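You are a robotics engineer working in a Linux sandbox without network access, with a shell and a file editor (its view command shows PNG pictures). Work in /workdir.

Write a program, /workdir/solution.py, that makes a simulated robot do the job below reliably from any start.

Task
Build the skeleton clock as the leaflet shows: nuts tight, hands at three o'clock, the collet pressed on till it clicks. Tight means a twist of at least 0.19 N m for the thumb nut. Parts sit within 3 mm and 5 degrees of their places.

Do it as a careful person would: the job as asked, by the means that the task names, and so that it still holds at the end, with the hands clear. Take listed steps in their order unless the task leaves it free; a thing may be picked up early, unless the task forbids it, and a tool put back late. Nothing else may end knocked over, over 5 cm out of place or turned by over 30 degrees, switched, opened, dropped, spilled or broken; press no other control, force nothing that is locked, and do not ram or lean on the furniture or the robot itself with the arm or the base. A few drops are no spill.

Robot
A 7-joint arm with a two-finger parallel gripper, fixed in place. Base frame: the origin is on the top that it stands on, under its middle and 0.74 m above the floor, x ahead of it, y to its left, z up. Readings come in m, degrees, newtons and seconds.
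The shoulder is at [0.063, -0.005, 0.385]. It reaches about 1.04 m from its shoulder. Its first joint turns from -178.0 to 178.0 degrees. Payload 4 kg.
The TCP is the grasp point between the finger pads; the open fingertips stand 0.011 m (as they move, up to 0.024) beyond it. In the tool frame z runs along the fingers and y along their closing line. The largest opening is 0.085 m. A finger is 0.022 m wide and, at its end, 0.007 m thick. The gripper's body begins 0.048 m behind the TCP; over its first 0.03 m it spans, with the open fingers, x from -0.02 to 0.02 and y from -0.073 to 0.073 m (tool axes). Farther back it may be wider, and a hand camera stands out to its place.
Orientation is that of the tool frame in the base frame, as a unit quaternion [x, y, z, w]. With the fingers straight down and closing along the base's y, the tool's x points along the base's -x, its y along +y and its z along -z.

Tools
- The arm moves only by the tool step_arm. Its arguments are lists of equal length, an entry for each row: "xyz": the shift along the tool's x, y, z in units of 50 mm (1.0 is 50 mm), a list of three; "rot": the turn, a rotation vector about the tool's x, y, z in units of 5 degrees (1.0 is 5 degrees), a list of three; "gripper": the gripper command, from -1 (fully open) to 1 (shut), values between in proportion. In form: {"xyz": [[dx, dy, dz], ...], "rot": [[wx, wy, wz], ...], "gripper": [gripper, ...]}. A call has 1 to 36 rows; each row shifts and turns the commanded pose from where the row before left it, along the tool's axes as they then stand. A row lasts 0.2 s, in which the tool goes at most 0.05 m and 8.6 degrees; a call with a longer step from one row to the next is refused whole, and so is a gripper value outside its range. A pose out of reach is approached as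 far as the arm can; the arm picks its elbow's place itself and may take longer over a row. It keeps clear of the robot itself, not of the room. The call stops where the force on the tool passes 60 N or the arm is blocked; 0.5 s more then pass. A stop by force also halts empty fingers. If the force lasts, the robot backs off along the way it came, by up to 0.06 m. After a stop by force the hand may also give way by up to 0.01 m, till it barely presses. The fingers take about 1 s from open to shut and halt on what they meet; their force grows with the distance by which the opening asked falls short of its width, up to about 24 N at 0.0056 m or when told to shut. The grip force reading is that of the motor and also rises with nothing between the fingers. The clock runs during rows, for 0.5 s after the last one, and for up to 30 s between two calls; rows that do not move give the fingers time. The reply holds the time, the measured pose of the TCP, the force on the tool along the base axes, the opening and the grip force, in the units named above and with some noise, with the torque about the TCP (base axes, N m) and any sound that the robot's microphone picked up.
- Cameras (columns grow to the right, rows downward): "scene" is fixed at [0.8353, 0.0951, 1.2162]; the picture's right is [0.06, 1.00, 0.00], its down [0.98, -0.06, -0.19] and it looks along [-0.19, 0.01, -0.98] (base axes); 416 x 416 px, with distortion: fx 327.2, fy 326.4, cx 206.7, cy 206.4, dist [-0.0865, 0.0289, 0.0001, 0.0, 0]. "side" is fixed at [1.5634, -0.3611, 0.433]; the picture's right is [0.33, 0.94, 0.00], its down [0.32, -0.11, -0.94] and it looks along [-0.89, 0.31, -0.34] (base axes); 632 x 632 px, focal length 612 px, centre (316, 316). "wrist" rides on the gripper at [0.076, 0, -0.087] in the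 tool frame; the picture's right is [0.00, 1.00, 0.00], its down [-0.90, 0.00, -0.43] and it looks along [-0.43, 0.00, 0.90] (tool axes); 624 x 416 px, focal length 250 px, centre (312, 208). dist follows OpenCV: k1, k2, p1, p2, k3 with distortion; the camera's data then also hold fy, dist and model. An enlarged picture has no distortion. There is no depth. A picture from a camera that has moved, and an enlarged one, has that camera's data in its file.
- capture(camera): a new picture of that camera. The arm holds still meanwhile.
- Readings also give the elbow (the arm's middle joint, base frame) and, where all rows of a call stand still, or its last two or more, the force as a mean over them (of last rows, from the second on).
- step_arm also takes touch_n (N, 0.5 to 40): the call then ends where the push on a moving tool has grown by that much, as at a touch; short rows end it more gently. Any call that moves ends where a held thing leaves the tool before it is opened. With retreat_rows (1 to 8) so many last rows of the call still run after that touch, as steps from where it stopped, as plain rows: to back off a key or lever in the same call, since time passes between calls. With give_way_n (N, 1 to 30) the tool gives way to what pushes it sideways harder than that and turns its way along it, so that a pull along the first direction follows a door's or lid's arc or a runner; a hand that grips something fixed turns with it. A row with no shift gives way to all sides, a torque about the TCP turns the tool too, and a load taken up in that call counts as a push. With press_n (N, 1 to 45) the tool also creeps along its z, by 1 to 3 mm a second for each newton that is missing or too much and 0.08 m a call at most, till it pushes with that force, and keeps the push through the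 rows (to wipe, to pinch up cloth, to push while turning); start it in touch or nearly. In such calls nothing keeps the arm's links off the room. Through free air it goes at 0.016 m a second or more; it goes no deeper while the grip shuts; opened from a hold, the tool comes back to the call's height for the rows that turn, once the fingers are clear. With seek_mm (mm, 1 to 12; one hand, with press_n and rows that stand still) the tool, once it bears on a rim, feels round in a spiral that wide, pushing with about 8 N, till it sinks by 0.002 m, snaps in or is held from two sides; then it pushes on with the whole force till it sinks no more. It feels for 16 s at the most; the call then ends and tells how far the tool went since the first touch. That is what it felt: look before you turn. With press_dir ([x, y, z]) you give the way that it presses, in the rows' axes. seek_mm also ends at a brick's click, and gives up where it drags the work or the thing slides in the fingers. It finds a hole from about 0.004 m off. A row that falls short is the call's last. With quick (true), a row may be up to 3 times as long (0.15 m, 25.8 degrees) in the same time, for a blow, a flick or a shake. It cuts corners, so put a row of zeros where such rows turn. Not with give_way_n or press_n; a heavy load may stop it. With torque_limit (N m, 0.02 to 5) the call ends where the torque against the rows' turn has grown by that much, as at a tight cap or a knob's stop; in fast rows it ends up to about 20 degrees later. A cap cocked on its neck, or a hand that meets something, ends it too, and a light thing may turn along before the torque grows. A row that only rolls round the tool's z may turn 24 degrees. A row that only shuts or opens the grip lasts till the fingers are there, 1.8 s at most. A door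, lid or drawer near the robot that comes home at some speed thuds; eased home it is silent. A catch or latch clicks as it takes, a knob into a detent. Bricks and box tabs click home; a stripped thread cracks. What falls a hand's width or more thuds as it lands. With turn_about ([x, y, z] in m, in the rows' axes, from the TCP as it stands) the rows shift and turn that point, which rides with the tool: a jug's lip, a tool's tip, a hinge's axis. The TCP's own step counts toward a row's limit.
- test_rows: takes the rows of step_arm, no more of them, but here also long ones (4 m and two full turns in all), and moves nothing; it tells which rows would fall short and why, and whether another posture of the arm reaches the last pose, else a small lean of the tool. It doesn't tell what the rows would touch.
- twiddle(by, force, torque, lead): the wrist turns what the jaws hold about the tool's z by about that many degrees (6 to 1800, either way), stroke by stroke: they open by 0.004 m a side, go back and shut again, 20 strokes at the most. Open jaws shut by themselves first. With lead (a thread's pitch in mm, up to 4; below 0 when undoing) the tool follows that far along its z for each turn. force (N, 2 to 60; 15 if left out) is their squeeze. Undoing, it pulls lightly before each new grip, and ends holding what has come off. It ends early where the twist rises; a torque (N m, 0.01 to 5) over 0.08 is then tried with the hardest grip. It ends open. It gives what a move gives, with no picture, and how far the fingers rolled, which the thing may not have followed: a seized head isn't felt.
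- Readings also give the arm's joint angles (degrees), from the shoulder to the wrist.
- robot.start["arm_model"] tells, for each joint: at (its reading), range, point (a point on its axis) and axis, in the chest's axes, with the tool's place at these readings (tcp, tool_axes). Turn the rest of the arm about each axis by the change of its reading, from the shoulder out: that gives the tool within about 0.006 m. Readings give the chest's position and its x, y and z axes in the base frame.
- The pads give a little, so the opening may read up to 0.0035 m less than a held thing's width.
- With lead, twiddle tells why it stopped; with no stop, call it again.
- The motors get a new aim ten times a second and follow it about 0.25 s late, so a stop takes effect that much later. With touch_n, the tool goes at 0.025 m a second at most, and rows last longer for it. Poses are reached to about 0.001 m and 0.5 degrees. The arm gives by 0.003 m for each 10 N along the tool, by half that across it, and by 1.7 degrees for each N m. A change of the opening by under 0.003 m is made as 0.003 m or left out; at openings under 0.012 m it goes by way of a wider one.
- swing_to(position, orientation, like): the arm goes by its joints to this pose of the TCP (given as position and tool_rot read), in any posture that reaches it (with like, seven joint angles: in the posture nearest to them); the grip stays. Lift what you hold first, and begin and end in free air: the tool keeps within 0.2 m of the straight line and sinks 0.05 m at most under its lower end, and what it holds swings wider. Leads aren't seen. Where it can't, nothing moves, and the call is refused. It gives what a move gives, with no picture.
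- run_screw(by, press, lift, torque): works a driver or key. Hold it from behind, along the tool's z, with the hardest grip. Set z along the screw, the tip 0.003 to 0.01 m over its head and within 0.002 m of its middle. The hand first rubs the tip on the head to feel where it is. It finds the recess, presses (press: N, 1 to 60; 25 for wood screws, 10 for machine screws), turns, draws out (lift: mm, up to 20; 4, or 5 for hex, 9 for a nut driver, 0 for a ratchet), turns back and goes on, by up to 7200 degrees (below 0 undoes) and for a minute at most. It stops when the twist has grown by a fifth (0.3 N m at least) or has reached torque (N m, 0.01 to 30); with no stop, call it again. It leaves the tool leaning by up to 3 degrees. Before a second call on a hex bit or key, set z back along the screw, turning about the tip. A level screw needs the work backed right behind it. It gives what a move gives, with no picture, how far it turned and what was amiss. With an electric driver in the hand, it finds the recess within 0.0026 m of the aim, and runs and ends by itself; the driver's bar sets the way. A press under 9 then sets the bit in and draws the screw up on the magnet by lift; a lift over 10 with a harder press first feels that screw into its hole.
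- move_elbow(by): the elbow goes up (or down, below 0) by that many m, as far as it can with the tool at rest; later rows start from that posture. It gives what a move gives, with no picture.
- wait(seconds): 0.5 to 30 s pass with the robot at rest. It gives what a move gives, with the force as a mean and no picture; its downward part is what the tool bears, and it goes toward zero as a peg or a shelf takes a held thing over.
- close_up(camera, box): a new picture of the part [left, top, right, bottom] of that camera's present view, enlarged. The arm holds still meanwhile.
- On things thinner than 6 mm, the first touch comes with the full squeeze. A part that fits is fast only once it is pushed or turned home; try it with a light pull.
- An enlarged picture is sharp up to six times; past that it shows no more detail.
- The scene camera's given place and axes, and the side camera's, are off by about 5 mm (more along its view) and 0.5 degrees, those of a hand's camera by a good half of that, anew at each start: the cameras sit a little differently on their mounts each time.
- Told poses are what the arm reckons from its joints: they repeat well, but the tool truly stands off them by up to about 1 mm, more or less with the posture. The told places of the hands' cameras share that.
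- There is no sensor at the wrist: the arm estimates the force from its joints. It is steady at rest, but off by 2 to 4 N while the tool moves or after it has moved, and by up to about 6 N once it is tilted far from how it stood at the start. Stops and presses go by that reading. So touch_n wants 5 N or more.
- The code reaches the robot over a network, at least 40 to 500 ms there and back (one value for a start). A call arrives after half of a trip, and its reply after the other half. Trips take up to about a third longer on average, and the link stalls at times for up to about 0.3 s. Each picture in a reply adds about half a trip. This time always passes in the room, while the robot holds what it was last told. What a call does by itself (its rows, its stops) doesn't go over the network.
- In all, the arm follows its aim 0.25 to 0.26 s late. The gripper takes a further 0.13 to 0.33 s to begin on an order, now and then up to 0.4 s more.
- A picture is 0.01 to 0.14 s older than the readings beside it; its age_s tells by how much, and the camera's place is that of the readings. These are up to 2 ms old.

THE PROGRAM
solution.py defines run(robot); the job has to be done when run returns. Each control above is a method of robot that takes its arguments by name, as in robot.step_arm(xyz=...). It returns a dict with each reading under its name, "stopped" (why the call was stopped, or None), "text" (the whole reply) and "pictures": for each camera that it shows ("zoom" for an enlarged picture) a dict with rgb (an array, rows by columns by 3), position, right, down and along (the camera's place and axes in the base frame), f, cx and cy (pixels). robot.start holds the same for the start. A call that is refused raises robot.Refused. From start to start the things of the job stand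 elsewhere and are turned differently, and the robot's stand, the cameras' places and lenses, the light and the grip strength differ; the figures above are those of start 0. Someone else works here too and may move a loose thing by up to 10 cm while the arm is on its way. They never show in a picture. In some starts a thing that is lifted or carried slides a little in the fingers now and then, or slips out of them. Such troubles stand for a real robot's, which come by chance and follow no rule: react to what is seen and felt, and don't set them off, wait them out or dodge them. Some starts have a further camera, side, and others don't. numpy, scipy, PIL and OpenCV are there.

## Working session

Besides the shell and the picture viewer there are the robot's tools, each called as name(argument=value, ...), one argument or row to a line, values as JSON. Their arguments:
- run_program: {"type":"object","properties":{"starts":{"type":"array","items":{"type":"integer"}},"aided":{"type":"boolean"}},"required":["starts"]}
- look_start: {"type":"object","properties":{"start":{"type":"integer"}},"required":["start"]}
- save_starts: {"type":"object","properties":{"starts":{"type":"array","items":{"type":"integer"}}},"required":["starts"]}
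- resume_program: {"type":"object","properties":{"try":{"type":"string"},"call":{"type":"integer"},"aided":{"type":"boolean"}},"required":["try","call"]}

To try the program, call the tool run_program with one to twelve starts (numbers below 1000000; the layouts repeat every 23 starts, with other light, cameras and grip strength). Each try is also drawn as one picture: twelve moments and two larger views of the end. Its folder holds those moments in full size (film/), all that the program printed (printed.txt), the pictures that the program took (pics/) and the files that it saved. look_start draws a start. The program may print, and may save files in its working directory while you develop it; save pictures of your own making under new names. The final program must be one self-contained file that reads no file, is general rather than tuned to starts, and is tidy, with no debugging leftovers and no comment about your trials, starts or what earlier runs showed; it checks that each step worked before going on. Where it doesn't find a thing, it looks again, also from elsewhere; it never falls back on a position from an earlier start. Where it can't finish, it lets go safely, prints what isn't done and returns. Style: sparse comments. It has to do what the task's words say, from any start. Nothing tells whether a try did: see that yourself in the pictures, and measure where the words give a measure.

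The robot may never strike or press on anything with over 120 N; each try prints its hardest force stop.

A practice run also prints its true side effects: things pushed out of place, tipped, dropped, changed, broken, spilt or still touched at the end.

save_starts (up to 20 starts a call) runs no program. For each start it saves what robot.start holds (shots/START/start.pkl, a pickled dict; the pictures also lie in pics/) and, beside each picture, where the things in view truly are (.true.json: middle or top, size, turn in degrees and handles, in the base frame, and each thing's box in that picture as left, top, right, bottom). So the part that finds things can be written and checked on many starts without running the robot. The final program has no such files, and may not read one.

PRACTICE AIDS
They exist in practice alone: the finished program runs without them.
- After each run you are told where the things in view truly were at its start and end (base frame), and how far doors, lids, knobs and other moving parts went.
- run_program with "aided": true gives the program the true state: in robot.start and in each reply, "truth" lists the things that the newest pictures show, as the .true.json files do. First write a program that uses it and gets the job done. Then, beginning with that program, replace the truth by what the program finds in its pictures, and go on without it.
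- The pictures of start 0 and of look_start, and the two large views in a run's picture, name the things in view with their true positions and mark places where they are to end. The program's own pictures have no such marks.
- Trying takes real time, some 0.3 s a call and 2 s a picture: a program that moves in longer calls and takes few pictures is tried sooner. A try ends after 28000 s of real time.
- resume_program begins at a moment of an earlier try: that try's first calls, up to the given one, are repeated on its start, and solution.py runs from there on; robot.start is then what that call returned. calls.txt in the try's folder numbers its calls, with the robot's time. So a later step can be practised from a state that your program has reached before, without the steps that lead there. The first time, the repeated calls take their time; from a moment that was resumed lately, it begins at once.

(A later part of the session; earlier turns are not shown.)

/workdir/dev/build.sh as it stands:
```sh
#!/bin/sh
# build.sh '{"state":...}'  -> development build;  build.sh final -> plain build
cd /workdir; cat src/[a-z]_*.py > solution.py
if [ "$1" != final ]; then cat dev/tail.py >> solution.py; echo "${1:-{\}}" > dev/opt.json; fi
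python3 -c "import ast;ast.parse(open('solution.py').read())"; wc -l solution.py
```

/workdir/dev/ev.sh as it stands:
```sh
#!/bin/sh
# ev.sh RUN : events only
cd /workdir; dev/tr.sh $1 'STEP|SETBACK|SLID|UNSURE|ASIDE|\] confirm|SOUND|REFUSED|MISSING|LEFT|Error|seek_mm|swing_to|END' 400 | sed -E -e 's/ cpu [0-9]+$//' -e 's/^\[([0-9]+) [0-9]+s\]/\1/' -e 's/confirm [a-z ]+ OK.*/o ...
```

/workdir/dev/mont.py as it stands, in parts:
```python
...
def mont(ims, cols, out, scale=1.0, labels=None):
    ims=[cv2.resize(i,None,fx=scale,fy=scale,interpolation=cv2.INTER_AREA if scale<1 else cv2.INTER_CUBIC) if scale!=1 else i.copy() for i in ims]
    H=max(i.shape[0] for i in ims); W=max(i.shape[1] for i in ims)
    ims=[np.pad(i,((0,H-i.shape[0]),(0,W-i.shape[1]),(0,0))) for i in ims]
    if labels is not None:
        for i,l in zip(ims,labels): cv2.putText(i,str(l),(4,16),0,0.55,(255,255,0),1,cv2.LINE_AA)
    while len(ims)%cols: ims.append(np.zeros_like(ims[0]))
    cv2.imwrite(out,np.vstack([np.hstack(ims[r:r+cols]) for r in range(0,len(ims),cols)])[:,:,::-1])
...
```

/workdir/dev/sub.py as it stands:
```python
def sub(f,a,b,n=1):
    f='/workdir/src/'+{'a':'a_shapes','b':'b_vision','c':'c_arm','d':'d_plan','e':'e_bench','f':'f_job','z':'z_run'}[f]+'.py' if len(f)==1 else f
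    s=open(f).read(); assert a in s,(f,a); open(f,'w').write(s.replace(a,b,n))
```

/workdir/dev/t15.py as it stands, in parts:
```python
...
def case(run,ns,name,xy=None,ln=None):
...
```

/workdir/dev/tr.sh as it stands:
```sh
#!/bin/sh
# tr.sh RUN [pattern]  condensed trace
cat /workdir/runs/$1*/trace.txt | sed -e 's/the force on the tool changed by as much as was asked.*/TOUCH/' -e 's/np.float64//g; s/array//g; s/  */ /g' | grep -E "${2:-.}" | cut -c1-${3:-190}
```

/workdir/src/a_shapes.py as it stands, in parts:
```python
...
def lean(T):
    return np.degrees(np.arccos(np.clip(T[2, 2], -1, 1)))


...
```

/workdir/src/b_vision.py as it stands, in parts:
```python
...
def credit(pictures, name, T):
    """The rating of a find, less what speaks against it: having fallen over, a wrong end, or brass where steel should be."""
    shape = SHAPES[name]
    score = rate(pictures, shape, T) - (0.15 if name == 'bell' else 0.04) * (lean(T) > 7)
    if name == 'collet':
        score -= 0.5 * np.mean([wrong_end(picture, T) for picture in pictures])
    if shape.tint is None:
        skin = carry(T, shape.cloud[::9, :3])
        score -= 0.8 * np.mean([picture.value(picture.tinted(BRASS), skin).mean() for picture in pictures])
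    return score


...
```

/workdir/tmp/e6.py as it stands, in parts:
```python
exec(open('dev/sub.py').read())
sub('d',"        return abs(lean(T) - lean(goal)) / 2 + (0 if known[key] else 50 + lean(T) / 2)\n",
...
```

```bash
cd /workdir; dev/build.sh final; (time python3 dev/t10.py 0 1 2 3 4 5 6 7 8 9 10 11 > tmp/t10a.txt 2>&1) 2>&1 | grep real & (time python3 dev/t10.py 12 13 14 15 16 17 18 19 20 21 22 > tmp/t10b.txt 2>&1) 2>&1 | grep real; wait; cat tmp/t10a.txt tmp/t10b.txt | cut -c1-260
```

```text
2174 solution.py
real	2m20.748s
real	5m22.772s
0 anchor r368 h15 t0/-0>h-141 t0 c14 3s; plate r762 h-113 t-10/5>h47 t-10 c17 0s; bell r957 h0 t55/-0>h0 t55 c47 ASIDE 0s; ring r262 h6 t0/-0>h-132 t-0 c12 1s; minute r416 h60 t0/-0>h-71 t0 c10 1s
1 escape r706 h-78 t-5/-0>h0 t62 c46 ASIDE 6s; anchor r722 h-60 t0/-0>h54 t-0 c12 1s; plate r350 h7 t0/-0>h149 t0 c11 0s; ring r678 h27 t5/-0>h-122 t5 c12 1s; hour h r826 h-0 t25/-0>h57 t25 c21 1s; minute r830 h17 t25/-0>h-138 t25 c26 1s
2 pillar r134 h46 t-10/22>h-1 t-10 c27 1s; anchor r683 h76 t0/-0>h-42 t-0 c11 1s; hour h r726 h60 t5/-0>h-84 t5 c13 2s; minute r789 h2 t15/-0>h26 t15 c14 1s
3 anchor r420 h-106 t0/-0>h64 t-0 c14 3s; plate r763 h67 t10/-5>h49 t10 c13 0s; bell r850 h0 t25/-0>h6 t25 c12 1s; ring r250 h-81 t-5/-0>h49 t-5 c10 0s
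4 anchor r748 h-30 t10/-0>h30 t10 c15 2s; ring r702 h115 t0/-0>h-50 t-0 c13 1s; hour h r815 h-29 t25/-0>h144 t25 c28 1s; minute r819 h32 t25/-0>h-139 t25 c27 1s
5 pillar r130 h-14 t-25/-0>h-2 t-25 c10 0s; anchor r701 h119 t0/-0>h-51 t0 c15 2s; ring r721 h-47 t5/-0>h38 t5 c11 1s; hour h r796 h15 t15/-0>h-104 t15 c20 1s; minute r828 h32 t25/-0>h-146 t25 c27 1s
6 pillar r139 h-28 t-25/-0>h0 t-25 c14 12s; anchor r697 h91 t0/-0>h-56 t0 c13 2s; hour h r815 h14 t20/-0>h-150 t20 c25 0s; minute r801 h-13 t20/-0>h7 t20 c16 1s
7 escape r907 h0 t40/-0>h13 t40 c23 0s; hour h r762 h-15 t10/-0>h20 t10 c10 1s; minute r819 h-14 t20/-0>h11 t20 c15 1s
8 escape r893 h-0 t35/-0>h-0 t35 c20 1s; hour h r818 h14 t20/-0>h-148 t20 c25 1s; minute r827 h2 t25/-0>h22 t25 c17 1s
9 hour h r794 h-15 t15/-0>h51 t15 c16 1s; minute r836 h-14 t25/-0>h7 t25 c17 1s
10 anchor r734 h-45 t5/-0>h143 t5 c18 1s; ring r701 h35 t0/-0>h-113 t0 c13 1s; hour h r799 h0 t15/-0>h-92 t15 c18 1s; minute r792 h-13 t15/-0>h16 t15 c14 0s
11 pillar r180 h83 t-25/5>h-93 t65 c69 ASIDE 4s; escape r897 h0 t35/-0>h-140 t35 c27 1s; anchor r701 h74 t0/-0>h-74 t0 c14 2s; plate r352 h9 t0/-0>h151 t0 c11 0s; hour h r819 h-15 t20/-0>h29 t20 c18 1s; minute r827 h17 t25/-0>h-136 t25 c25 1s
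12 pillar r136 h-21 t-25/-0>h0 t-25 c113 ASIDE 43s; escape r809 h-0 t20/-0>h-5 t20 c14 1s; anchor r725 h-75 t5/-0>h56 t5 c16 2s; minute r801 h-13 t20/-0>h23 t20 c16 1s
13 pillar r183 h78 t-15/9>h0 t-50 c121 ASIDE 176s; escape r878 h-0 t35/-0>h-27 t35 c23 1s; hour h r813 h30 t25/-0>h27 t-43 c60 ASIDE 3s; minute r827 h2 t25/-0>h20 t25 c18 1s
14 pillar r137 h15 t-25/-0>h-30 t-25 c11 1s; anchor r736 h-45 t5/-0>h120 t5 c15 1s; ring r746 h-13 t5/-0>h-45 t5 c10 1s; hour h r889 h1 t35/-0>h-85 t35 c29 0s; minute r827 h2 t25/-0>h10 t25 c17 1s
15 anchor r807 h-15 t20/-0>h123 t20 c20 1s; hour h r900 h-15 t40/-0>h19 t40 c26 0s; minute r905 h1 t40/-0>h15 t40 c24 0s
16 pillar r138 h-14 t-25/-0>h-43 t-25 c17 2s; escape r878 h-0 t35/-0>h31 t35 c23 1s; hour h r767 h16 t10/-0>h-79 t10 c13 1s; minute r827 h-14 t25/-0>h7 t25 c18 1s
17 ring r278 h111 t5/-0>h-55 t5 c17 2s
18 pillar r207 h-74 t-20/-0>h6 t-20 c11 1s; escape r914 h-0 t45/-0>h32 t45 c28 1s; anchor r731 h119 t-5/-0>h-54 t-5 c16 1s; ring r700 h29 t5/-0>h-143 t5 c14 1s; hour h r840 h31 t30/-0>h-148 t30 c31 0s; minute r853 h32 t35/-0>h-148 t35 c33 1s
19 escape r911 h0 t40/-0>h-33 t40 c28 1s; hour h r795 h-15 t15/-0>h18 t15 c15 1s; minute r827 h-14 t25/-0>h8 t25 c18 1s
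20 escape r787 h0 t15/-0>h5 t15 c10 1s; hour h r778 h-30 t15/-0>h46 t15 c17 1s; minute r818 h1 t20/-0>h18 t20 c15 1s
21 pillar r145 h46 t-10/22>h-2 t-10 c27 2s; anchor r761 h31 t10/-0>h-39 t10 c10 1s; ring r694 h-62 t5/-0>h72 t5 c10 1s; hour h r827 h31 t25/-0>h-27 t25 c21 1s; minute r819 h-14 t20/-0>h17 t20 c16 1s
22 anchor r733 h-1 t5/-0>h6 t5 c10 1s; hour h r849 h15 t30/-0>h-134 t30 c28 1s; minute r867 h2 t30/-0>h17 t30 c20 1s
```

```bash
cd /workdir; cp -r src src_032; python3 - <<'E'
exec(open('dev/sub.py').read())
sub('b',"(0.15 if name == 'bell' else 0.04) * (lean(T) > 7)","(0.15 if name == 'bell' and lean(T) < 140 else 0.04) * (lean(T) > 7)")
E
cat dev/t15.py; cat > tmp/bl.py <<'E'
exec(open('/workdir/dev/t15.py').read().split("if __name__")[0])
ims=[]
for c in [('031_start34',(329,331),'bell',(542,-39,50))]:
    ims+=case(*c)
mont(ims,4,'/workdir/tmp/m.png',1,['']*len(ims))
E
python3 tmp/bl.py 2>&1 | tail -5
```

```text
# identify on stored pictures
exec(open('/workdir/dev/lib.py').read())
def states(run): return sorted(int(f.split('_')[-1][:-4]) for f in _g.glob(f'/workdir/runs/{run}*/state_*.pkl'))
def case(run,ns,name,xy=None,ln=None):
    job=loadjob(run,max(s for s in states(run) if s<ns[0])); L=fits(run); P={}
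    for e in L:
        if e['pics'][-1][0] in ns and e['pics'][-1][0] not in P: P[e['pics'][-1][0]]=fitpics(run,e)[-1]
    ps=[P[n] for n in ns]; it=iter(ps); job.view=lambda *a,**k: next(it)
    if xy is None: th=min(job.named(name),key=lambda t:norm(ps[0].project(t.middle)-(312,208)))
    else:
        th=Thing(name,at(*xy)@ry(ln or 0)); th.T=at(*(np.array(xy)-np.r_[th.middle[:2],th.points[:,2].min()]))@th.T; job.things.append(th)
    t=time.time()
    try: r=job.identify(th); msg='ok'
    except (Setback,StopIteration) as e: msg=repr(e); r=ps
    print(run[-2:],ns,name,'%.0fs'%(time.time()-t),msg,th.name,th.middle.round(1),'lean %.0f low %.1f'%(lean(th.T),th.points[:,2].min()),'merit %.2f'%merit(r,th.name,th.T),len(r),flush=True)
    return [draw(p,[(th.shape,th.T)],180,th.middle,th.shape.radius*1.3+3) for p in ps]
if __name__=='__main__':
    R='028_start'; ims=[]
    for c in [(R+'70',(482,484),'collet'),(R+'70',(505,507),'collet'),(R+'70',(551,553),'collet'),(R+'70',(165,167),'escape gear'),
          (R+'37',(202,204),'anchor',(719,107,9),88),(R+'37',(225,227),'anchor'),(R+'56',(444,446),'nut',(239,-391,9),71),(R+'56',(448,450),'nut'),(R+'56',(488,490),'nut'),(R+'56',(420,422),'nut',(668,-127,68))]:
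        ims+=case(*c)
    mont(ims,8,'/workdir/tmp/m.png',1,['']*len(ims))
34 (329, 331) bell 12s ok bell [542.4 -39.2  62.8] lean 163 low 47.8 merit 0.99 2
```

```bash
cd /workdir; dev/build.sh '{}'
```

```text
2275 solution.py
```

run_program(
  starts=[100,101,102,103,104,105,106,107,108,109],
)

```text
start 100: the program ran to its end; ended at 2035 s after 496 calls; force stops 0; side effects: none; picture: runs/032_start100/film.png
truly, at the start (base frame, m): slate clock back middle [0.543, -0.04, 0.054], turned 47.0 degrees; clock pillar middle [0.284, -0.131, 0.033], turned 45.0 degrees; clock pillar middle [0.364, -0.169, 0.033], turned 85.0 degrees; clock pillar middle [0.309, -0.066, 0.033], turned 75.0 degrees; clock pillar middle [0.391, -0.336, 0.033], turned 23.0 degrees; spring barrel middle [0.593, 0.164, 0.033], turned 45.0 degrees; large copper gear middle [0.66, 0.097, 0.033], turned 45.0 degrees; small brass gear middle [0.807, 0.156, 0.033], turned -138.0 degrees; steel escape gear middle [0.925, 0.25, 0.024], turned 52.0 degrees; pallet anchor middle [0.757, 0.112, 0.033], turned 45.0 degrees; pierced clock plate middle [0.258, -0.255, 0.023], turned 45.0 degrees; clock bell middle [0.349, -0.391, 0.023], turned 45.0 degrees; chapter ring middle [0.714, 0.247, 0.015], turned 45.0 degrees; hour hand middle [0.864, 0.073, 0.014], turned 132.0 degrees; minute hand middle [0.857, 0.176, 0.014], turned 45.0 degrees; thumb nut middle [0.39, -0.237, 0.015], turned -135.0 degrees
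truly, at the end (base frame, m): slate clock back middle [0.543, -0.04, 0.054], turned 47.0 degrees; clock pillar middle [0.668, -0.077, 0.04], turned 77.0 degrees; clock pillar middle [0.543, 0.039, 0.04], turned 132.0 degrees; clock pillar middle [0.464, -0.047, 0.04], turned 92.0 degrees; clock pillar middle [0.589, -0.163, 0.04], turned 41.0 degrees; spring barrel middle [0.602, -0.095, 0.04], turned 33.0 degrees; large copper gear middle [0.569, -0.065, 0.04], turned 48.0 degrees; small brass gear middle [0.563, -0.027, 0.04], turned -156.0 degrees; steel escape gear middle [0.53, -0.028, 0.04], turned 30.0 degrees; pallet anchor middle [0.509, -0.01, 0.04], turned 47.0 degrees; pierced clock plate middle [0.565, -0.062, 0.066], turned 47.0 degrees; clock bell middle [0.466, 0.03, 0.05], turned 88.0 degrees; chapter ring middle [0.569, -0.066, 0.073], turned 47.0 degrees; hour hand middle [0.58, -0.054, 0.084], turned -43.0 degrees; minute hand middle [0.55, -0.047, 0.093], turned 48.0 degrees; thumb nut middle [0.668, -0.077, 0.074], turned -150.0 degrees

start 101: the program ran to its end; ended at 1056 s after 308 calls; force stops 0; side effects: none; picture: runs/032_start101/film.png
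truly, at the start (base frame, m): slate clock back middle [0.524, -0.111, 0.054], turned 45.0 degrees; clock pillar middle [0.169, -0.143, 0.024], turned 82.0 degrees; clock pillar middle [0.333, -0.251, 0.033], turned 45.0 degrees; clock pillar middle [0.301, -0.175, 0.033], turned -27.0 degrees; clock pillar middle [0.376, -0.209, 0.033], turned 45.0 degrees; spring barrel middle [0.61, 0.102, 0.033], turned 48.0 degrees; large copper gear middle [0.68, 0.039, 0.033], turned 48.0 degrees; small brass gear middle [0.741, -0.029, 0.033], turned 48.0 degrees; steel escape gear middle [0.729, -0.14, 0.024], turned 171.0 degrees; pallet anchor middle [0.775, 0.035, 0.033], turned 90.0 degrees; pierced clock plate middle [0.258, -0.326, 0.023], turned 45.0 degrees; clock bell middle [0.349, -0.462, 0.023], turned 45.0 degrees; chapter ring middle [0.727, 0.192, 0.015], turned 48.0 degrees; hour hand middle [0.869, 0.003, 0.014], turned -95.0 degrees; minute hand middle [0.873, 0.128, 0.014], turned 48.0 degrees; thumb nut middle [0.39, -0.308, 0.015], turned -135.0 degrees
truly, at the end (base frame, m): slate clock back middle [0.524, -0.111, 0.054], turned 45.0 degrees; clock pillar middle [0.647, -0.153, 0.04], turned 141.0 degrees; clock pillar middle [0.564, -0.234, 0.04], turned 45.0 degrees; clock pillar middle [0.528, -0.033, 0.04], turned 18.0 degrees; clock pillar middle [0.445, -0.113, 0.04], turned 75.0 degrees; spring barrel middle [0.58, -0.168, 0.04], turned 14.0 degrees; large copper gear middle [0.549, -0.137, 0.04], turned 45.0 degrees; small brass gear middle [0.545, -0.099, 0.04], turned 15.0 degrees; steel escape gear middle [0.511, -0.098, 0.04], turned -173.0 degrees; pallet anchor middle [0.491, -0.079, 0.04], turned 45.0 degrees; pierced clock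 plate middle [0.383, -0.26, 0.017], turned 41.0 degrees; clock bell middle [0.349, -0.462, 0.023], turned 45.0 degrees; chapter ring middle [0.727, 0.192, 0.015], turned 48.0 degrees; hour hand middle [0.869, 0.003, 0.014], turned -95.0 degrees; minute hand middle [0.873, 0.128, 0.014], turned 48.0 degrees; thumb nut middle [0.39, -0.307, 0.015], turned -135.0 degrees
Not done: plate, bell, nut, nut, nut, nut, ring, hour hand, minute hand, collet

start 102: the program ran to its end; ended at 456 s after 217 calls; force stops 0; side effects: skel pillar0 on the floor; picture: runs/032_start102/film.png
truly, at the start (base frame, m): slate clock back middle [0.54, -0.097, 0.054], turned 51.0 degrees; clock pillar middle [0.219, -0.168, 0.033], turned 134.0 degrees; clock pillar middle [0.26, -0.209, 0.033], turned 22.0 degrees; clock pillar middle [0.318, -0.147, 0.033], turned 38.0 degrees; clock pillar middle [0.363, -0.329, 0.033], turned -47.0 degrees; spring barrel middle [0.56, 0.134, 0.033], turned 44.0 degrees; large copper gear middle [0.626, 0.066, 0.033], turned 44.0 degrees; small brass gear middle [0.682, -0.006, 0.033], turned 44.0 degrees; steel escape gear middle [0.753, -0.042, 0.033], turned 72.0 degrees; pallet anchor middle [0.782, 0.099, 0.033], turned -121.0 degrees; pierced clock plate middle [0.221, -0.296, 0.023], turned 47.0 degrees; clock bell middle [0.316, -0.429, 0.023], turned 47.0 degrees; chapter ring middle [0.693, 0.255, 0.015], turned -122.0 degrees; hour hand middle [0.844, 0.036, 0.013], turned 69.0 degrees; minute hand middle [0.824, 0.142, 0.014], turned 44.0 degrees; thumb nut middle [0.352, -0.274, 0.015], turned -133.0 degrees
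truly, at the end (base frame, m): slate clock back middle [0.54, -0.097, 0.054], turned 51.0 degrees; clock pillar middle [0.651, 0.014, -0.732], turned -148.0 degrees; clock pillar middle [0.535, -0.019, 0.04], turned 73.0 degrees; clock pillar middle [0.462, -0.108, 0.04], turned 73.0 degrees; clock pillar middle [0.594, -0.216, 0.04], turned -42.0 degrees; spring barrel middle [0.56, 0.134, 0.033], turned 44.0 degrees; large copper gear middle [0.626, 0.066, 0.033], turned 44.0 degrees; small brass gear middle [0.682, -0.006, 0.033], turned 44.0 degrees; steel escape gear middle [0.753, -0.042, 0.033], turned 72.0 degrees; pallet anchor middle [0.782, 0.099, 0.033], turned -121.0 degrees; pierced clock plate middle [0.221, -0.296, 0.023], turned 47.0 degrees; clock bell middle [0.316, -0.429, 0.023], turned 47.0 degrees; chapter ring middle [0.693, 0.255, 0.015], turned -122.0 degrees; hour hand middle [0.844, 0.036, 0.013], turned 69.0 degrees; minute hand middle [0.824, 0.142, 0.014], turned 44.0 degrees; thumb nut middle [0.352, -0.274, 0.015], turned -133.0 degrees
Not done: pillar, barrel, copper gear, brass gear, escape gear, anchor, plate, bell, nut, nut, nut, nut, ring, hour hand, minute hand, collet

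start 103: the program ran to its end; ended at 1846 s after 485 calls; force stops 0; side effects: none; picture: runs/032_start103/film.png
truly, at the start (base frame, m): slate clock back middle [0.545, -0.071, 0.054], turned -124.0 degrees; clock pillar middle [0.304, -0.097, 0.033], turned 133.0 degrees; clock pillar middle [0.347, -0.221, 0.033], turned 48.0 degrees; clock pillar middle [0.193, -0.116, 0.007], turned 47.0 degrees; clock pillar middle [0.347, -0.155, 0.033], turned -166.0 degrees; spring barrel middle [0.593, 0.164, 0.033], turned 45.0 degrees; large copper gear middle [0.66, 0.097, 0.033], turned 45.0 degrees; small brass gear middle [0.716, 0.026, 0.033], turned 45.0 degrees; steel escape gear middle [0.944, 0.192, 0.024], turned -68.0 degrees; pallet anchor middle [0.757, 0.113, 0.033], turned 45.0 degrees; pierced clock plate middle [0.25, -0.264, 0.023], turned 46.0 degrees; clock bell middle [0.343, -0.398, 0.023], turned 46.0 degrees; chapter ring middle [0.693, 0.241, 0.015], turned -137.0 degrees; hour hand middle [0.863, 0.073, 0.014], turned 114.0 degrees; minute hand middle [0.857, 0.176, 0.014], turned 45.0 degrees; thumb nut middle [0.381, -0.243, 0.015], turned -134.0 degrees
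truly, at the end (base frame, m): slate clock back middle [0.545, -0.071, 0.054], turned -124.0 degrees; clock pillar middle [0.482, 0.042, 0.04], turned 173.0 degrees; clock pillar middle [0.557, -0.15, 0.04], turned 59.0 degrees; clock pillar middle [0.417, -0.054, 0.04], turned -13.0 degrees; clock pillar middle [0.622, -0.054, 0.04], turned -125.0 degrees; spring barrel middle [0.479, -0.026, 0.04], turned 42.0 degrees; large copper gear middle [0.515, -0.051, 0.04], turned 26.0 degrees; small brass gear middle [0.527, -0.088, 0.04], turned 26.0 degrees; steel escape gear middle [0.561, -0.082, 0.04], turned -30.0 degrees; pallet anchor middle [0.583, -0.097, 0.04], turned -124.0 degrees; pierced clock plate middle [0.519, -0.054, 0.066], turned -124.0 degrees; clock bell middle [0.631, -0.129, 0.05], turned 89.0 degrees; chapter ring middle [0.515, -0.051, 0.073], turned -124.0 degrees; hour hand middle [0.507, -0.064, 0.084], turned 146.0 degrees; minute hand middle [0.537, -0.067, 0.092], turned -127.0 degrees; thumb nut middle [0.482, 0.042, 0.074], turned -118.0 degrees

start 104: the program ran to its end; ended at 3198 s after 666 calls; force stops 0; side effects: none; picture: runs/032_start104/film.png
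truly, at the start (base frame, m): slate clock back middle [0.497, -0.023, 0.054], turned 63.0 degrees; clock pillar middle [0.183, -0.052, 0.008], turned -134.0 degrees; clock pillar middle [0.305, -0.109, 0.033], turned 114.0 degrees; clock pillar middle [0.255, -0.055, 0.033], turned 161.0 degrees; clock pillar middle [0.358, -0.124, 0.033], turned 28.0 degrees; spring barrel middle [0.557, 0.199, 0.033], turned 45.0 degrees; large copper gear middle [0.616, 0.12, 0.033], turned -74.0 degrees; small brass gear middle [0.681, 0.062, 0.033], turned 45.0 degrees; steel escape gear middle [0.813, 0.307, 0.024], turned 77.0 degrees; pallet anchor middle [0.752, 0.191, 0.033], turned -52.0 degrees; pierced clock plate middle [0.223, -0.22, 0.023], turned 45.0 degrees; clock bell middle [0.313, -0.356, 0.023], turned 45.0 degrees; chapter ring middle [0.679, 0.283, 0.015], turned 45.0 degrees; hour hand middle [0.769, 0.061, 0.014], turned -66.0 degrees; minute hand middle [0.821, 0.211, 0.014], turned 45.0 degrees; thumb nut middle [0.392, -0.232, 0.015], turned -172.0 degrees
truly, at the end (base frame, m): slate clock back middle [0.498, -0.023, 0.054], turned 63.0 degrees; clock pillar middle [0.628, -0.025, 0.04], turned -158.0 degrees; clock pillar middle [0.476, 0.052, 0.04], turned 162.0 degrees; clock pillar middle [0.575, -0.128, 0.04], turned 149.0 degrees; clock pillar middle [0.424, -0.051, 0.04], turned 61.0 degrees; spring barrel middle [0.569, -0.06, 0.04], turned 17.0 degrees; large copper gear middle [0.53, -0.04, 0.04], turned -84.0 degrees; small brass gear middle [0.514, -0.005, 0.04], turned 33.0 degrees; steel escape gear middle [0.481, -0.015, 0.04], turned 73.0 degrees; pallet anchor middle [0.457, -0.003, 0.04], turned 63.0 degrees; pierced clock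 plate middle [0.526, -0.037, 0.066], turned 63.0 degrees; clock bell middle [0.406, 0.024, 0.05], turned 78.0 degrees; chapter ring middle [0.53, -0.04, 0.073], turned 63.0 degrees; hour hand middle [0.537, -0.026, 0.084], turned -27.0 degrees; minute hand middle [0.507, -0.028, 0.092], turned 64.0 degrees; thumb nut middle [0.476, 0.053, 0.074], turned -144.0 degrees

start 105: the program ran to its end; ended at 2231 s after 679 calls; force stops 0; side effects: none; picture: runs/032_start105/film.png
truly, at the start (base frame, m): slate clock back middle [0.515, -0.034, 0.054], turned 45.0 degrees; clock pillar middle [0.221, -0.086, 0.008], turned 46.0 degrees; clock pillar middle [0.412, -0.278, 0.033], turned 170.0 degrees; clock pillar middle [0.281, -0.088, 0.033], turned -145.0 degrees; clock pillar middle [0.317, -0.123, 0.033], turned -134.0 degrees; spring barrel middle [0.593, 0.164, 0.033], turned 45.0 degrees; large copper gear middle [0.66, 0.097, 0.033], turned 45.0 degrees; small brass gear middle [0.74, 0.009, 0.033], turned -156.0 degrees; steel escape gear middle [0.909, 0.253, 0.024], turned 61.0 degrees; pallet anchor middle [0.788, 0.145, 0.033], turned 118.0 degrees; pierced clock plate middle [0.258, -0.255, 0.023], turned 45.0 degrees; clock bell middle [0.641, -0.175, 0.014], turned 67.0 degrees; chapter ring middle [0.714, 0.248, 0.015], turned 45.0 degrees; hour hand middle [0.897, 0.077, 0.007], turned -143.0 degrees; minute hand middle [0.857, 0.176, 0.014], turned 45.0 degrees; thumb nut middle [0.39, -0.237, 0.015], turned -135.0 degrees
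truly, at the end (base frame, m): slate clock back middle [0.515, -0.034, 0.054], turned 45.0 degrees; clock pillar middle [0.639, -0.075, 0.04], turned 108.0 degrees; clock pillar middle [0.557, -0.157, 0.04], turned 170.0 degrees; clock pillar middle [0.518, 0.044, 0.04], turned -100.0 degrees; clock pillar middle [0.436, -0.037, 0.04], turned -104.0 degrees; spring barrel middle [0.572, -0.091, 0.04], turned 31.0 degrees; large copper gear middle [0.541, -0.06, 0.04], turned 45.0 degrees; small brass gear middle [0.537, -0.021, 0.04], turned 174.0 degrees; steel escape gear middle [0.502, -0.021, 0.04], turned 13.0 degrees; pallet anchor middle [0.483, -0.002, 0.04], turned 45.0 degrees; pierced clock plate middle [0.538, -0.056, 0.066], turned 45.0 degrees; clock bell middle [0.442, 0.039, 0.05], turned 112.0 degrees; chapter ring middle [0.714, 0.248, 0.015], turned 45.0 degrees; hour hand middle [0.897, 0.077, 0.007], turned -143.0 degrees; minute hand middle [0.857, 0.176, 0.014], turned 45.0 degrees; thumb nut middle [0.518, 0.045, 0.074], turned -97.0 degrees
Not done: nut, ring, hour hand, minute hand, collet

start 106: the program ran to its end; ended at 2271 s after 593 calls; force stops 0; side effects: none; picture: runs/032_start106/film.png
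truly, at the start (base frame, m): slate clock back middle [0.514, -0.035, 0.054], turned 35.0 degrees; clock pillar middle [0.164, -0.083, 0.024], turned 171.0 degrees; clock pillar middle [0.323, -0.146, 0.033], turned 29.0 degrees; clock pillar middle [0.306, -0.082, 0.033], turned 22.0 degrees; clock pillar middle [0.286, -0.154, 0.033], turned -73.0 degrees; spring barrel middle [0.593, 0.164, 0.033], turned 45.0 degrees; large copper gear middle [0.66, 0.097, 0.033], turned 45.0 degrees; small brass gear middle [0.716, 0.026, 0.033], turned 45.0 degrees; steel escape gear middle [0.718, -0.101, 0.024], turned -147.0 degrees; pallet anchor middle [0.781, 0.122, 0.033], turned -121.0 degrees; pierced clock plate middle [0.257, -0.26, 0.023], turned 45.0 degrees; clock bell middle [0.346, -0.396, 0.023], turned 45.0 degrees; chapter ring middle [0.722, 0.298, 0.015], turned 101.0 degrees; hour hand middle [0.942, 0.098, 0.005], turned 43.0 degrees; minute hand middle [0.857, 0.176, 0.014], turned 45.0 degrees; thumb nut middle [0.388, -0.242, 0.015], turned -135.0 degrees
truly, at the end (base frame, m): slate clock back middle [0.514, -0.035, 0.054], turned 35.0 degrees; clock pillar middle [0.629, -0.097, 0.04], turned -155.0 degrees; clock pillar middle [0.531, 0.042, 0.04], turned 49.0 degrees; clock pillar middle [0.436, -0.024, 0.04], turned 57.0 degrees; clock pillar middle [0.533, -0.163, 0.04], turned -38.0 degrees; spring barrel middle [0.56, -0.1, 0.04], turned -11.0 degrees; large copper gear middle [0.535, -0.065, 0.04], turned 51.0 degrees; small brass gear middle [0.537, -0.026, 0.04], turned 5.0 degrees; steel escape gear middle [0.503, -0.019, 0.04], turned -125.0 degrees; pallet anchor middle [0.488, 0.003, 0.04], turned 35.0 degrees; pierced clock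 plate middle [0.532, -0.06, 0.066], turned 35.0 degrees; clock bell middle [0.454, 0.05, 0.05], turned 94.0 degrees; chapter ring middle [0.535, -0.064, 0.073], turned 35.0 degrees; hour hand middle [0.547, -0.056, 0.084], turned -56.0 degrees; minute hand middle [0.519, -0.043, 0.094], turned 36.0 degrees; thumb nut middle [0.628, -0.097, 0.074], turned 90.0 degrees

start 107: the program ran to its end; ended at 1100 s after 388 calls; force stops 0; side effects: none; picture: runs/032_start107/film.png
truly, at the start (base frame, m): slate clock back middle [0.586, 0.037, 0.054], turned 45.0 degrees; clock pillar middle [0.354, -0.06, 0.033], turned 45.0 degrees; clock pillar middle [0.463, -0.255, 0.033], turned 126.0 degrees; clock pillar middle [0.38, 0.011, 0.033], turned 113.0 degrees; clock pillar middle [0.423, -0.044, 0.033], turned 49.0 degrees; spring barrel middle [0.663, 0.235, 0.033], turned 45.0 degrees; large copper gear middle [0.73, 0.168, 0.033], turned 45.0 degrees; small brass gear middle [0.787, 0.097, 0.033], turned 45.0 degrees; steel escape gear middle [0.636, 0.149, 0.024], turned 46.0 degrees; pallet anchor middle [0.839, 0.198, 0.033], turned -87.0 degrees; pierced clock plate middle [0.329, -0.184, 0.023], turned 45.0 degrees; clock bell middle [0.223, -0.278, 0.014], turned -103.0 degrees; chapter ring middle [0.785, 0.318, 0.015], turned 45.0 degrees; hour hand middle [0.975, 0.128, 0.005], turned -72.0 degrees; minute hand middle [0.927, 0.247, 0.014], turned 45.0 degrees; thumb nut middle [0.477, -0.157, 0.015], turned 106.0 degrees
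truly, at the end (base frame, m): slate clock back middle [0.586, 0.037, 0.054], turned 45.0 degrees; clock pillar middle [0.71, -0.005, 0.04], turned 75.0 degrees; clock pillar middle [0.627, -0.087, 0.04], turned 141.0 degrees; clock pillar middle [0.589, 0.115, 0.04], turned 143.0 degrees; clock pillar middle [0.507, 0.033, 0.04], turned 79.0 degrees; spring barrel middle [0.642, -0.02, 0.04], turned 29.0 degrees; large copper gear middle [0.612, 0.011, 0.04], turned -60.0 degrees; small brass gear middle [0.607, 0.049, 0.04], turned 31.0 degrees; steel escape gear middle [0.573, 0.049, 0.04], turned 59.0 degrees; pallet anchor middle [0.555, 0.07, 0.04], turned 53.0 degrees; pierced clock plate middle [0.608, 0.014, 0.066], turned 45.0 degrees; clock bell middle [0.527, 0.071, 0.035], turned 116.0 degrees; chapter ring middle [0.785, 0.318, 0.015], turned 45.0 degrees; hour hand middle [0.975, 0.128, 0.005], turned -72.0 degrees; minute hand middle [0.927, 0.247, 0.014], turned 45.0 degrees; thumb nut middle [0.477, -0.157, 0.015], turned 106.0 degrees
Not done: bell, nut, nut, nut, nut, ring, hour hand, minute hand, collet

start 108: the program ran to its end; ended at 1990 s after 560 calls; force stops 0; side effects: none; picture: runs/032_start108/film.png
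truly, at the start (base frame, m): slate clock back middle [0.514, -0.041, 0.054], turned 47.0 degrees; clock pillar middle [0.284, -0.099, 0.033], turned 30.0 degrees; clock pillar middle [0.426, -0.262, 0.033], turned 30.0 degrees; clock pillar middle [0.177, -0.059, 0.024], turned -153.0 degrees; clock pillar middle [0.383, -0.186, 0.033], turned -89.0 degrees; spring barrel middle [0.593, 0.164, 0.033], turned 45.0 degrees; large copper gear middle [0.66, 0.097, 0.033], turned 45.0 degrees; small brass gear middle [0.716, 0.026, 0.033], turned 45.0 degrees; steel escape gear middle [0.918, 0.221, 0.024], turned 65.0 degrees; pallet anchor middle [0.757, 0.113, 0.033], turned 45.0 degrees; pierced clock plate middle [0.258, -0.255, 0.023], turned 45.0 degrees; clock bell middle [0.349, -0.391, 0.023], turned 45.0 degrees; chapter ring middle [0.739, 0.267, 0.015], turned 36.0 degrees; hour hand middle [0.814, 0.07, 0.014], turned 64.0 degrees; minute hand middle [0.857, 0.176, 0.014], turned 45.0 degrees; thumb nut middle [0.39, -0.237, 0.015], turned -135.0 degrees
truly, at the end (base frame, m): slate clock back middle [0.514, -0.04, 0.054], turned 47.0 degrees; clock pillar middle [0.515, 0.038, 0.04], turned 77.0 degrees; clock pillar middle [0.559, -0.162, 0.04], turned 32.0 degrees; clock pillar middle [0.638, -0.078, 0.04], turned -167.0 degrees; clock pillar middle [0.436, -0.046, 0.04], turned -88.0 degrees; spring barrel middle [0.572, -0.096, 0.04], turned 32.0 degrees; large copper gear middle [0.541, -0.065, 0.04], turned 47.0 degrees; small brass gear middle [0.535, -0.027, 0.04], turned 16.0 degrees; steel escape gear middle [0.501, -0.028, 0.04], turned 76.0 degrees; pallet anchor middle [0.481, -0.009, 0.04], turned 46.0 degrees; pierced clock plate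 middle [0.537, -0.061, 0.066], turned 47.0 degrees; clock bell middle [0.439, 0.031, 0.05], turned 91.0 degrees; chapter ring middle [0.54, -0.066, 0.073], turned 47.0 degrees; hour hand middle [0.551, -0.054, 0.084], turned -41.0 degrees; minute hand middle [0.521, -0.047, 0.094], turned 46.0 degrees; thumb nut middle [0.436, -0.046, 0.074], turned -155.0 degrees

start 109: the program ran to its end; ended at 1838 s after 490 calls; force stops 0; side effects: none; picture: runs/032_start109/film.png
truly, at the start (base frame, m): slate clock back middle [0.494, 0.042, 0.054], turned 136.0 degrees; clock pillar middle [0.489, -0.203, 0.033], turned -171.0 degrees; clock pillar middle [0.705, -0.097, 0.033], turned -138.0 degrees; clock pillar middle [0.537, -0.187, 0.033], turned -175.0 degrees; clock pillar middle [0.667, -0.088, 0.033], turned 142.0 degrees; spring barrel middle [0.265, 0.101, 0.033], turned 131.0 degrees; large copper gear middle [0.337, 0.164, 0.033], turned 131.0 degrees; small brass gear middle [0.411, 0.215, 0.033], turned 131.0 degrees; steel escape gear middle [0.32, 0.421, 0.033], turned -11.0 degrees; pallet anchor middle [0.307, 0.31, 0.033], turned 117.0 degrees; pierced clock plate middle [0.68, -0.237, 0.023], turned 135.0 degrees; clock bell middle [0.815, -0.146, 0.023], turned 135.0 degrees; chapter ring middle [0.172, 0.246, 0.015], turned -8.0 degrees; hour hand middle [0.372, 0.334, 0.014], turned 132.0 degrees; minute hand middle [0.271, 0.365, 0.014], turned 131.0 degrees; thumb nut middle [0.621, -0.117, 0.015], turned 121.0 degrees
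truly, at the end (base frame, m): slate clock back middle [0.494, 0.042, 0.054], turned 136.0 degrees; clock pillar middle [0.415, 0.044, 0.04], turned -155.0 degrees; clock pillar middle [0.535, 0.166, 0.04], turned -107.0 degrees; clock pillar middle [0.498, -0.036, 0.04], turned -174.0 degrees; clock pillar middle [0.617, 0.085, 0.04], turned 158.0 degrees; spring barrel middle [0.55, 0.1, 0.04], turned 133.0 degrees; large copper gear middle [0.519, 0.068, 0.04], turned 88.0 degrees; small brass gear middle [0.481, 0.063, 0.04], turned 118.0 degrees; steel escape gear middle [0.481, 0.029, 0.04], turned 2.0 degrees; pallet anchor middle [0.463, 0.01, 0.04], turned 136.0 degrees; pierced clock plate middle [0.515, 0.064, 0.066], turned 136.0 degrees; clock bell middle [0.421, -0.032, 0.05], turned 151.0 degrees; chapter ring middle [0.519, 0.069, 0.073], turned 135.0 degrees; hour hand middle [0.509, 0.079, 0.084], turned 45.0 degrees; minute hand middle [0.501, 0.049, 0.092], turned 136.0 degrees; thumb nut middle [0.415, 0.044, 0.074], turned 98.0 degrees
```

```bash
cd /workdir; for s in 101 102 105 107; do echo "== $s"; dev/ev.sh 032_start$s 70 | sed -E 's/(;[0-9]+ ![a-z ]+ is not where it was)+/;GONE/g' | cut -c1-2600; done
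```

```text
== 101
pil pil pil pil 99 barrel;108 !barrel slipped out;bar cop bra esc anc 205 plate;215 !plate slipped out;215 plate;219 !no way to take the plate;219 plate;223 !no way to take the plate;223 plate;227 !no way to take the plate;227 plate;231 !no way to take the plate;231 plate;235 !no way to take the plate;235 plate;239 !no way to take the plate;239 plate;243 !no way to take the plate;243 plate;247 !no way to take the plate;247 plate;251 !no way to take the plate;251 plate;255 !no way to take the plate;255 plate;259 !no way to take the plate;259 plate;263 !no way to take the plate;263 plate;267 !no way to take the plate;267 plate;271 !no way to take the plate;271 plate;275 !no way to take the plate;275 plate;279 !no way to take the plate;279 plate;283 !no way to take the plate;283 plate;287 !no way to take the plate;287 plate;291 !no way to take the plate;291 plate;295 !no way to take the plate;295 plate;299 !no way to take the plate;299 plate;303 !no way to take the plate;303 plate;307 !no way to take the plate;308 END cpu 665 mem 410;
== 102
pil pil pil 81 pillar;90 !pillar slipped out;90 pillar;91 SOUND thud, thud;GONE;106 MISSING ['pillar'];106 MISSING ['pillar'];116 MISSING ['pillar'];116 MISSING ['pillar'];GONE;140 !that is the collet;142 !that is the collet;144 !that is the collet;146 !that is the collet;148 !that is the collet;150 !that is the collet;152 !that is the collet;154 !that is the collet;156 !that is the collet;158 !that is the collet;160 !that is the collet;162 !that is the collet;164 !that is the collet;166 !that is the collet;168 !that is the collet;170 !that is the collet;172 !that is the collet;174 !that is the collet;176 !that is the collet;178 !that is the collet;180 !that is the collet;182 !that is the collet;184 !that is the collet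;186 !that is the collet;188 !that is the collet;190 !that is the collet;192 !that is the collet;194 !that is the collet;196 !that is the collet;198 !that is the collet;200 !that is the collet;202 !that is the collet;204 !that is the collet;206 !that is the collet;208 !that is the collet;210 !that is the collet;212 !that is the collet;214 !that is the collet;216 !that is the collet;217 END cpu 165 mem 398;
== 105
0 pillar;10 MISSING ['pillar'] ok;pil pil pil bar cop bra esc anc pla bel nut nut 300 nut;305 !views of the nut disagree;nut 329 nut;GONE;346 gauged nut [ 0.1 0.1 14.1] [ 0.1 -17.9 0. ] 0.82 SLID ;349 gauged nut [ 0.8 0.2 -4.6] [ 0. 26. -0.] 0.29 SLID UNSURE;354 nut;369 gauged nut [-0.2 -0.2 14.3] [ 0.1 -18.8 0. ] 0.84 SLID ;372 gauged nut [ 0.8 -0. -4. ] [-0.1 23.4 -0. ] 0.28 SLID UNSURE;377 nut;392 gauged nut [ 0.8 -0.2 14.2] [ 0. -11.3 0. ] 0.80 SLID ;394 gauged nut [ 0.2 -0.3 -4.3] [ 0.1 20. -0. ] 0.28 SLID UNSURE;399 nut;414 gauged nut [ 0.8 -0.1 14.1] [ -0. -18. -0.] 0.72 SLID ;417 gauged nut [ 0.3 0.2 -4.6] [ 0.1 26.1 -0. ] 0.27 SLID UNSURE;422 nut;441 gauged nut [ 0.3 -0.1 13.7] [ 0.1 -18.4 0. ] 0.80 SLID ;444 gauged nut [ 0.6 0.4 -4.1] [-0.1 26.4 -0. ] 0.28 SLID UNSURE;451 nut;466 gauged nut [ 0.7 0.7 14.8] [ 0.1 -3.7 0. ] 0.76 SLID ;471 !nut slipped out;471 nut;GONE;490 MISSING ['nut'];GONE;504 MISSING ['nut'];GONE;516 ASIDE;518 !views of the nut disagree;518 nut;522 !that is the collet;524 !that is the collet;528 ASIDE;530 !views of the nut disagree;530 nut;GONE;536 MISSING ['nut'];GONE;551 MISSING ['nut'];556 ASIDE;558 !views of the nut disagree;558 nut;562 !that is the collet;564 !that is the collet;568 ASIDE;570 !views of the nut disagree;570 nut;574 ASIDE;576 !views of the nut disagree;576 nut;580 ASIDE;582 !views of the nut disagree;582 nut;586 !that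 is the collet;588 !that is the collet;592 ASIDE;594 !views of the nut disagree;594 nut;598 !that is the collet;600 !that is the collet;604 ASIDE;606 !views of the nut disagree;606 nut;610 ASIDE;612 !views of the nut disagree;612 nut;616 ASIDE;618 !views of the nut disagree;618 nut;622 ASIDE;624 !views of the nut disagree;624 nut;628 ASIDE;630 !views of the nut disagree;630 nut;634 !that is the collet;636 !that is the collet;640 ASIDE;642 !views of the nut disagree;642 nut;646 ASIDE;648 !views of the nut disagree;648 nut;652 !that is the collet;654 !that is the collet;658 ASIDE;660 !views of the nut disagree;660 nut;664 ASIDE;666 !views of the nut disagree;666 nut;670 ASIDE;672 !views of the nut disagree;672 nut;676 ASIDE;678 !views of the nut disagree;679 END cpu 586 mem 405;
== 107
pil pil pil pil bar 118 copper gear;128 !copper gear slipped out;cop bra esc anc pla 245 bell;260 !bell slipped out;260 bell;GONE;292 MISSING ['bell'];GONE;310 MISSING ['bell'];GONE;333 MISSING ['bell'];GONE;350 MISSING ['bell'];352 MISSING ['bell'];354 MISSING ['bell'];357 MISSING ['bell'];359 MISSING ['bell'];361 MISSING ['bell'];GONE;388 END cpu 405 mem 420;
```

```bash
cd /workdir; for s in 100 103 104 106 108 109; do echo "== $s"; dev/ev.sh 032_start$s 70 | sed -E 's/(;[0-9]+ ![a-z ]+ is not where it was)+/;GONE/g' | cut -c1-1800; done
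```

```text
== 100
pil pil pil pil bar cop bra esc anc pla 216 bell;237 SEEK ok;nut nut nut 321 nut;337 gauged nut [-0.1 0.8 13.6] [ 0.3 -12.9 0.1] 0.78 SLID ;339 gauged nut [ 0.3 -0. -3.4] [-0.2 18.1 0. ] 0.26 SLID UNSURE;344 nut;358 gauged nut [ 0.5 0. 13.8] [ 0.1 -19.1 0. ] 0.79 SLID ;360 gauged nut [ 0.6 0. -3.3] [-0.1 29. 0. ] 0.25 SLID UNSURE;367 nut;387 SEEK ok;rin 418 hour hand;437 SEEK;439 SEEK ok;min 468 collet;493 SOUND snap ok;496 END cpu 212 mem 405;
== 103
0 pillar;11 MISSING ['pillar'] ok;pil pil 83 pillar;87 ASIDE;102 pillar;110 swing_to 0 {'position': [0.4071053092307313, -0.41366399928424813, ok;bar cop bra esc anc pla 253 bell;269 !bell slipped out;bel nut nut 337 nut;348 gauged nut [0.1 0.4 2.4] [-0.1 1.6 0. ] 0.81 SLID  ok;nut rin hou min 454 collet;482 SOUND snap ok;485 END cpu 226 mem 424;
== 104
0 pillar;11 MISSING ['pillar'] ok;pil pil pil 103 barrel;111 swing_to 0 {'position': [0.5844281441046402, 0.1287444044258343, 0 ok;cop bra esc anc pla bel nut 276 nut;292 !no way to take the nut;292 nut;296 !no way to take the nut;296 nut;314 SEEK;327 confirm nut NOT [-3.3 4. 9.6] yaw 74.3 lean 0.6;327 nut;362 SEEK;364 !nut slipped out;364 nut;380 !no way to take the nut;380 nut;384 !that is the collet;394 MISSING ['nut'];411 SEEK;413 !nut slipped out;nut nut nut 497 nut;504 !arm did not get there ok;nut rin hou min 635 collet;663 SOUND snap ok;666 END cpu 654 mem 414;
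== 106
pil pil pil pil 102 barrel;114 !barrel slipped out;bar cop bra esc anc pla bel nut nut nut nut 371 nut;385 gauged nut [ 0.5 -0.4 14.6] [ -0. -11.3 -0. ] 0.75 SLID ;388 gauged nut [-0.3 -0.1 -3.6] [ 0.2 18.7 -0. ] 0.30 SLID UNSURE;396 nut;413 !nut slipped out;413 nut;428 gauged nut [-0.2 -0.6 14.6] [ 0.1 -2.5 0. ] 0.78 SLID ;432 SOUND thud;432 !nut slipped out;432 nut;GONE;450 MISSING ['nut'];454 ASIDE;nut rin hou min 567 collet;590 SOUND snap ok;593 END cpu 343 mem 421;
== 108
pil pil pil pil bar cop bra esc anc pla bel 259 nut;268 !fingers missed the nut;nut nut 320 nut;325 ASIDE;342 nut;GONE ok;378 nut;398 gauged nut [-0.1 0.5 14.3] [ 0.1 -13.8 0. ] 0.69 SLID ;401 gauged nut [-0.3 0.3 -3.3] [-0.2 18.7 0. ] 0.31 SLID UNSURE;nut rin 456 hour hand;468 gauged hour hand [0.1 0. 2.1] [ 0.2 -3. 0.1] 0.93 SLID ;477 confirm hour hand NOT [ 0.7 -0.4 -0. ] yaw 5.2 lean 0.2;hou min 532 collet;557 SOUND snap ok;560 END cpu 282 mem 399;
== 109
pil pil pil pil bar cop bra esc 193 anchor;199 !views of the anchor disagree;199 anchor;GONE;203 MISSING ['anchor'];207 ASIDE;anc pla bel nut nut nut nut rin hou min 459 collet;487 SOUND snap ok;490 END cpu 250 mem 408;
```

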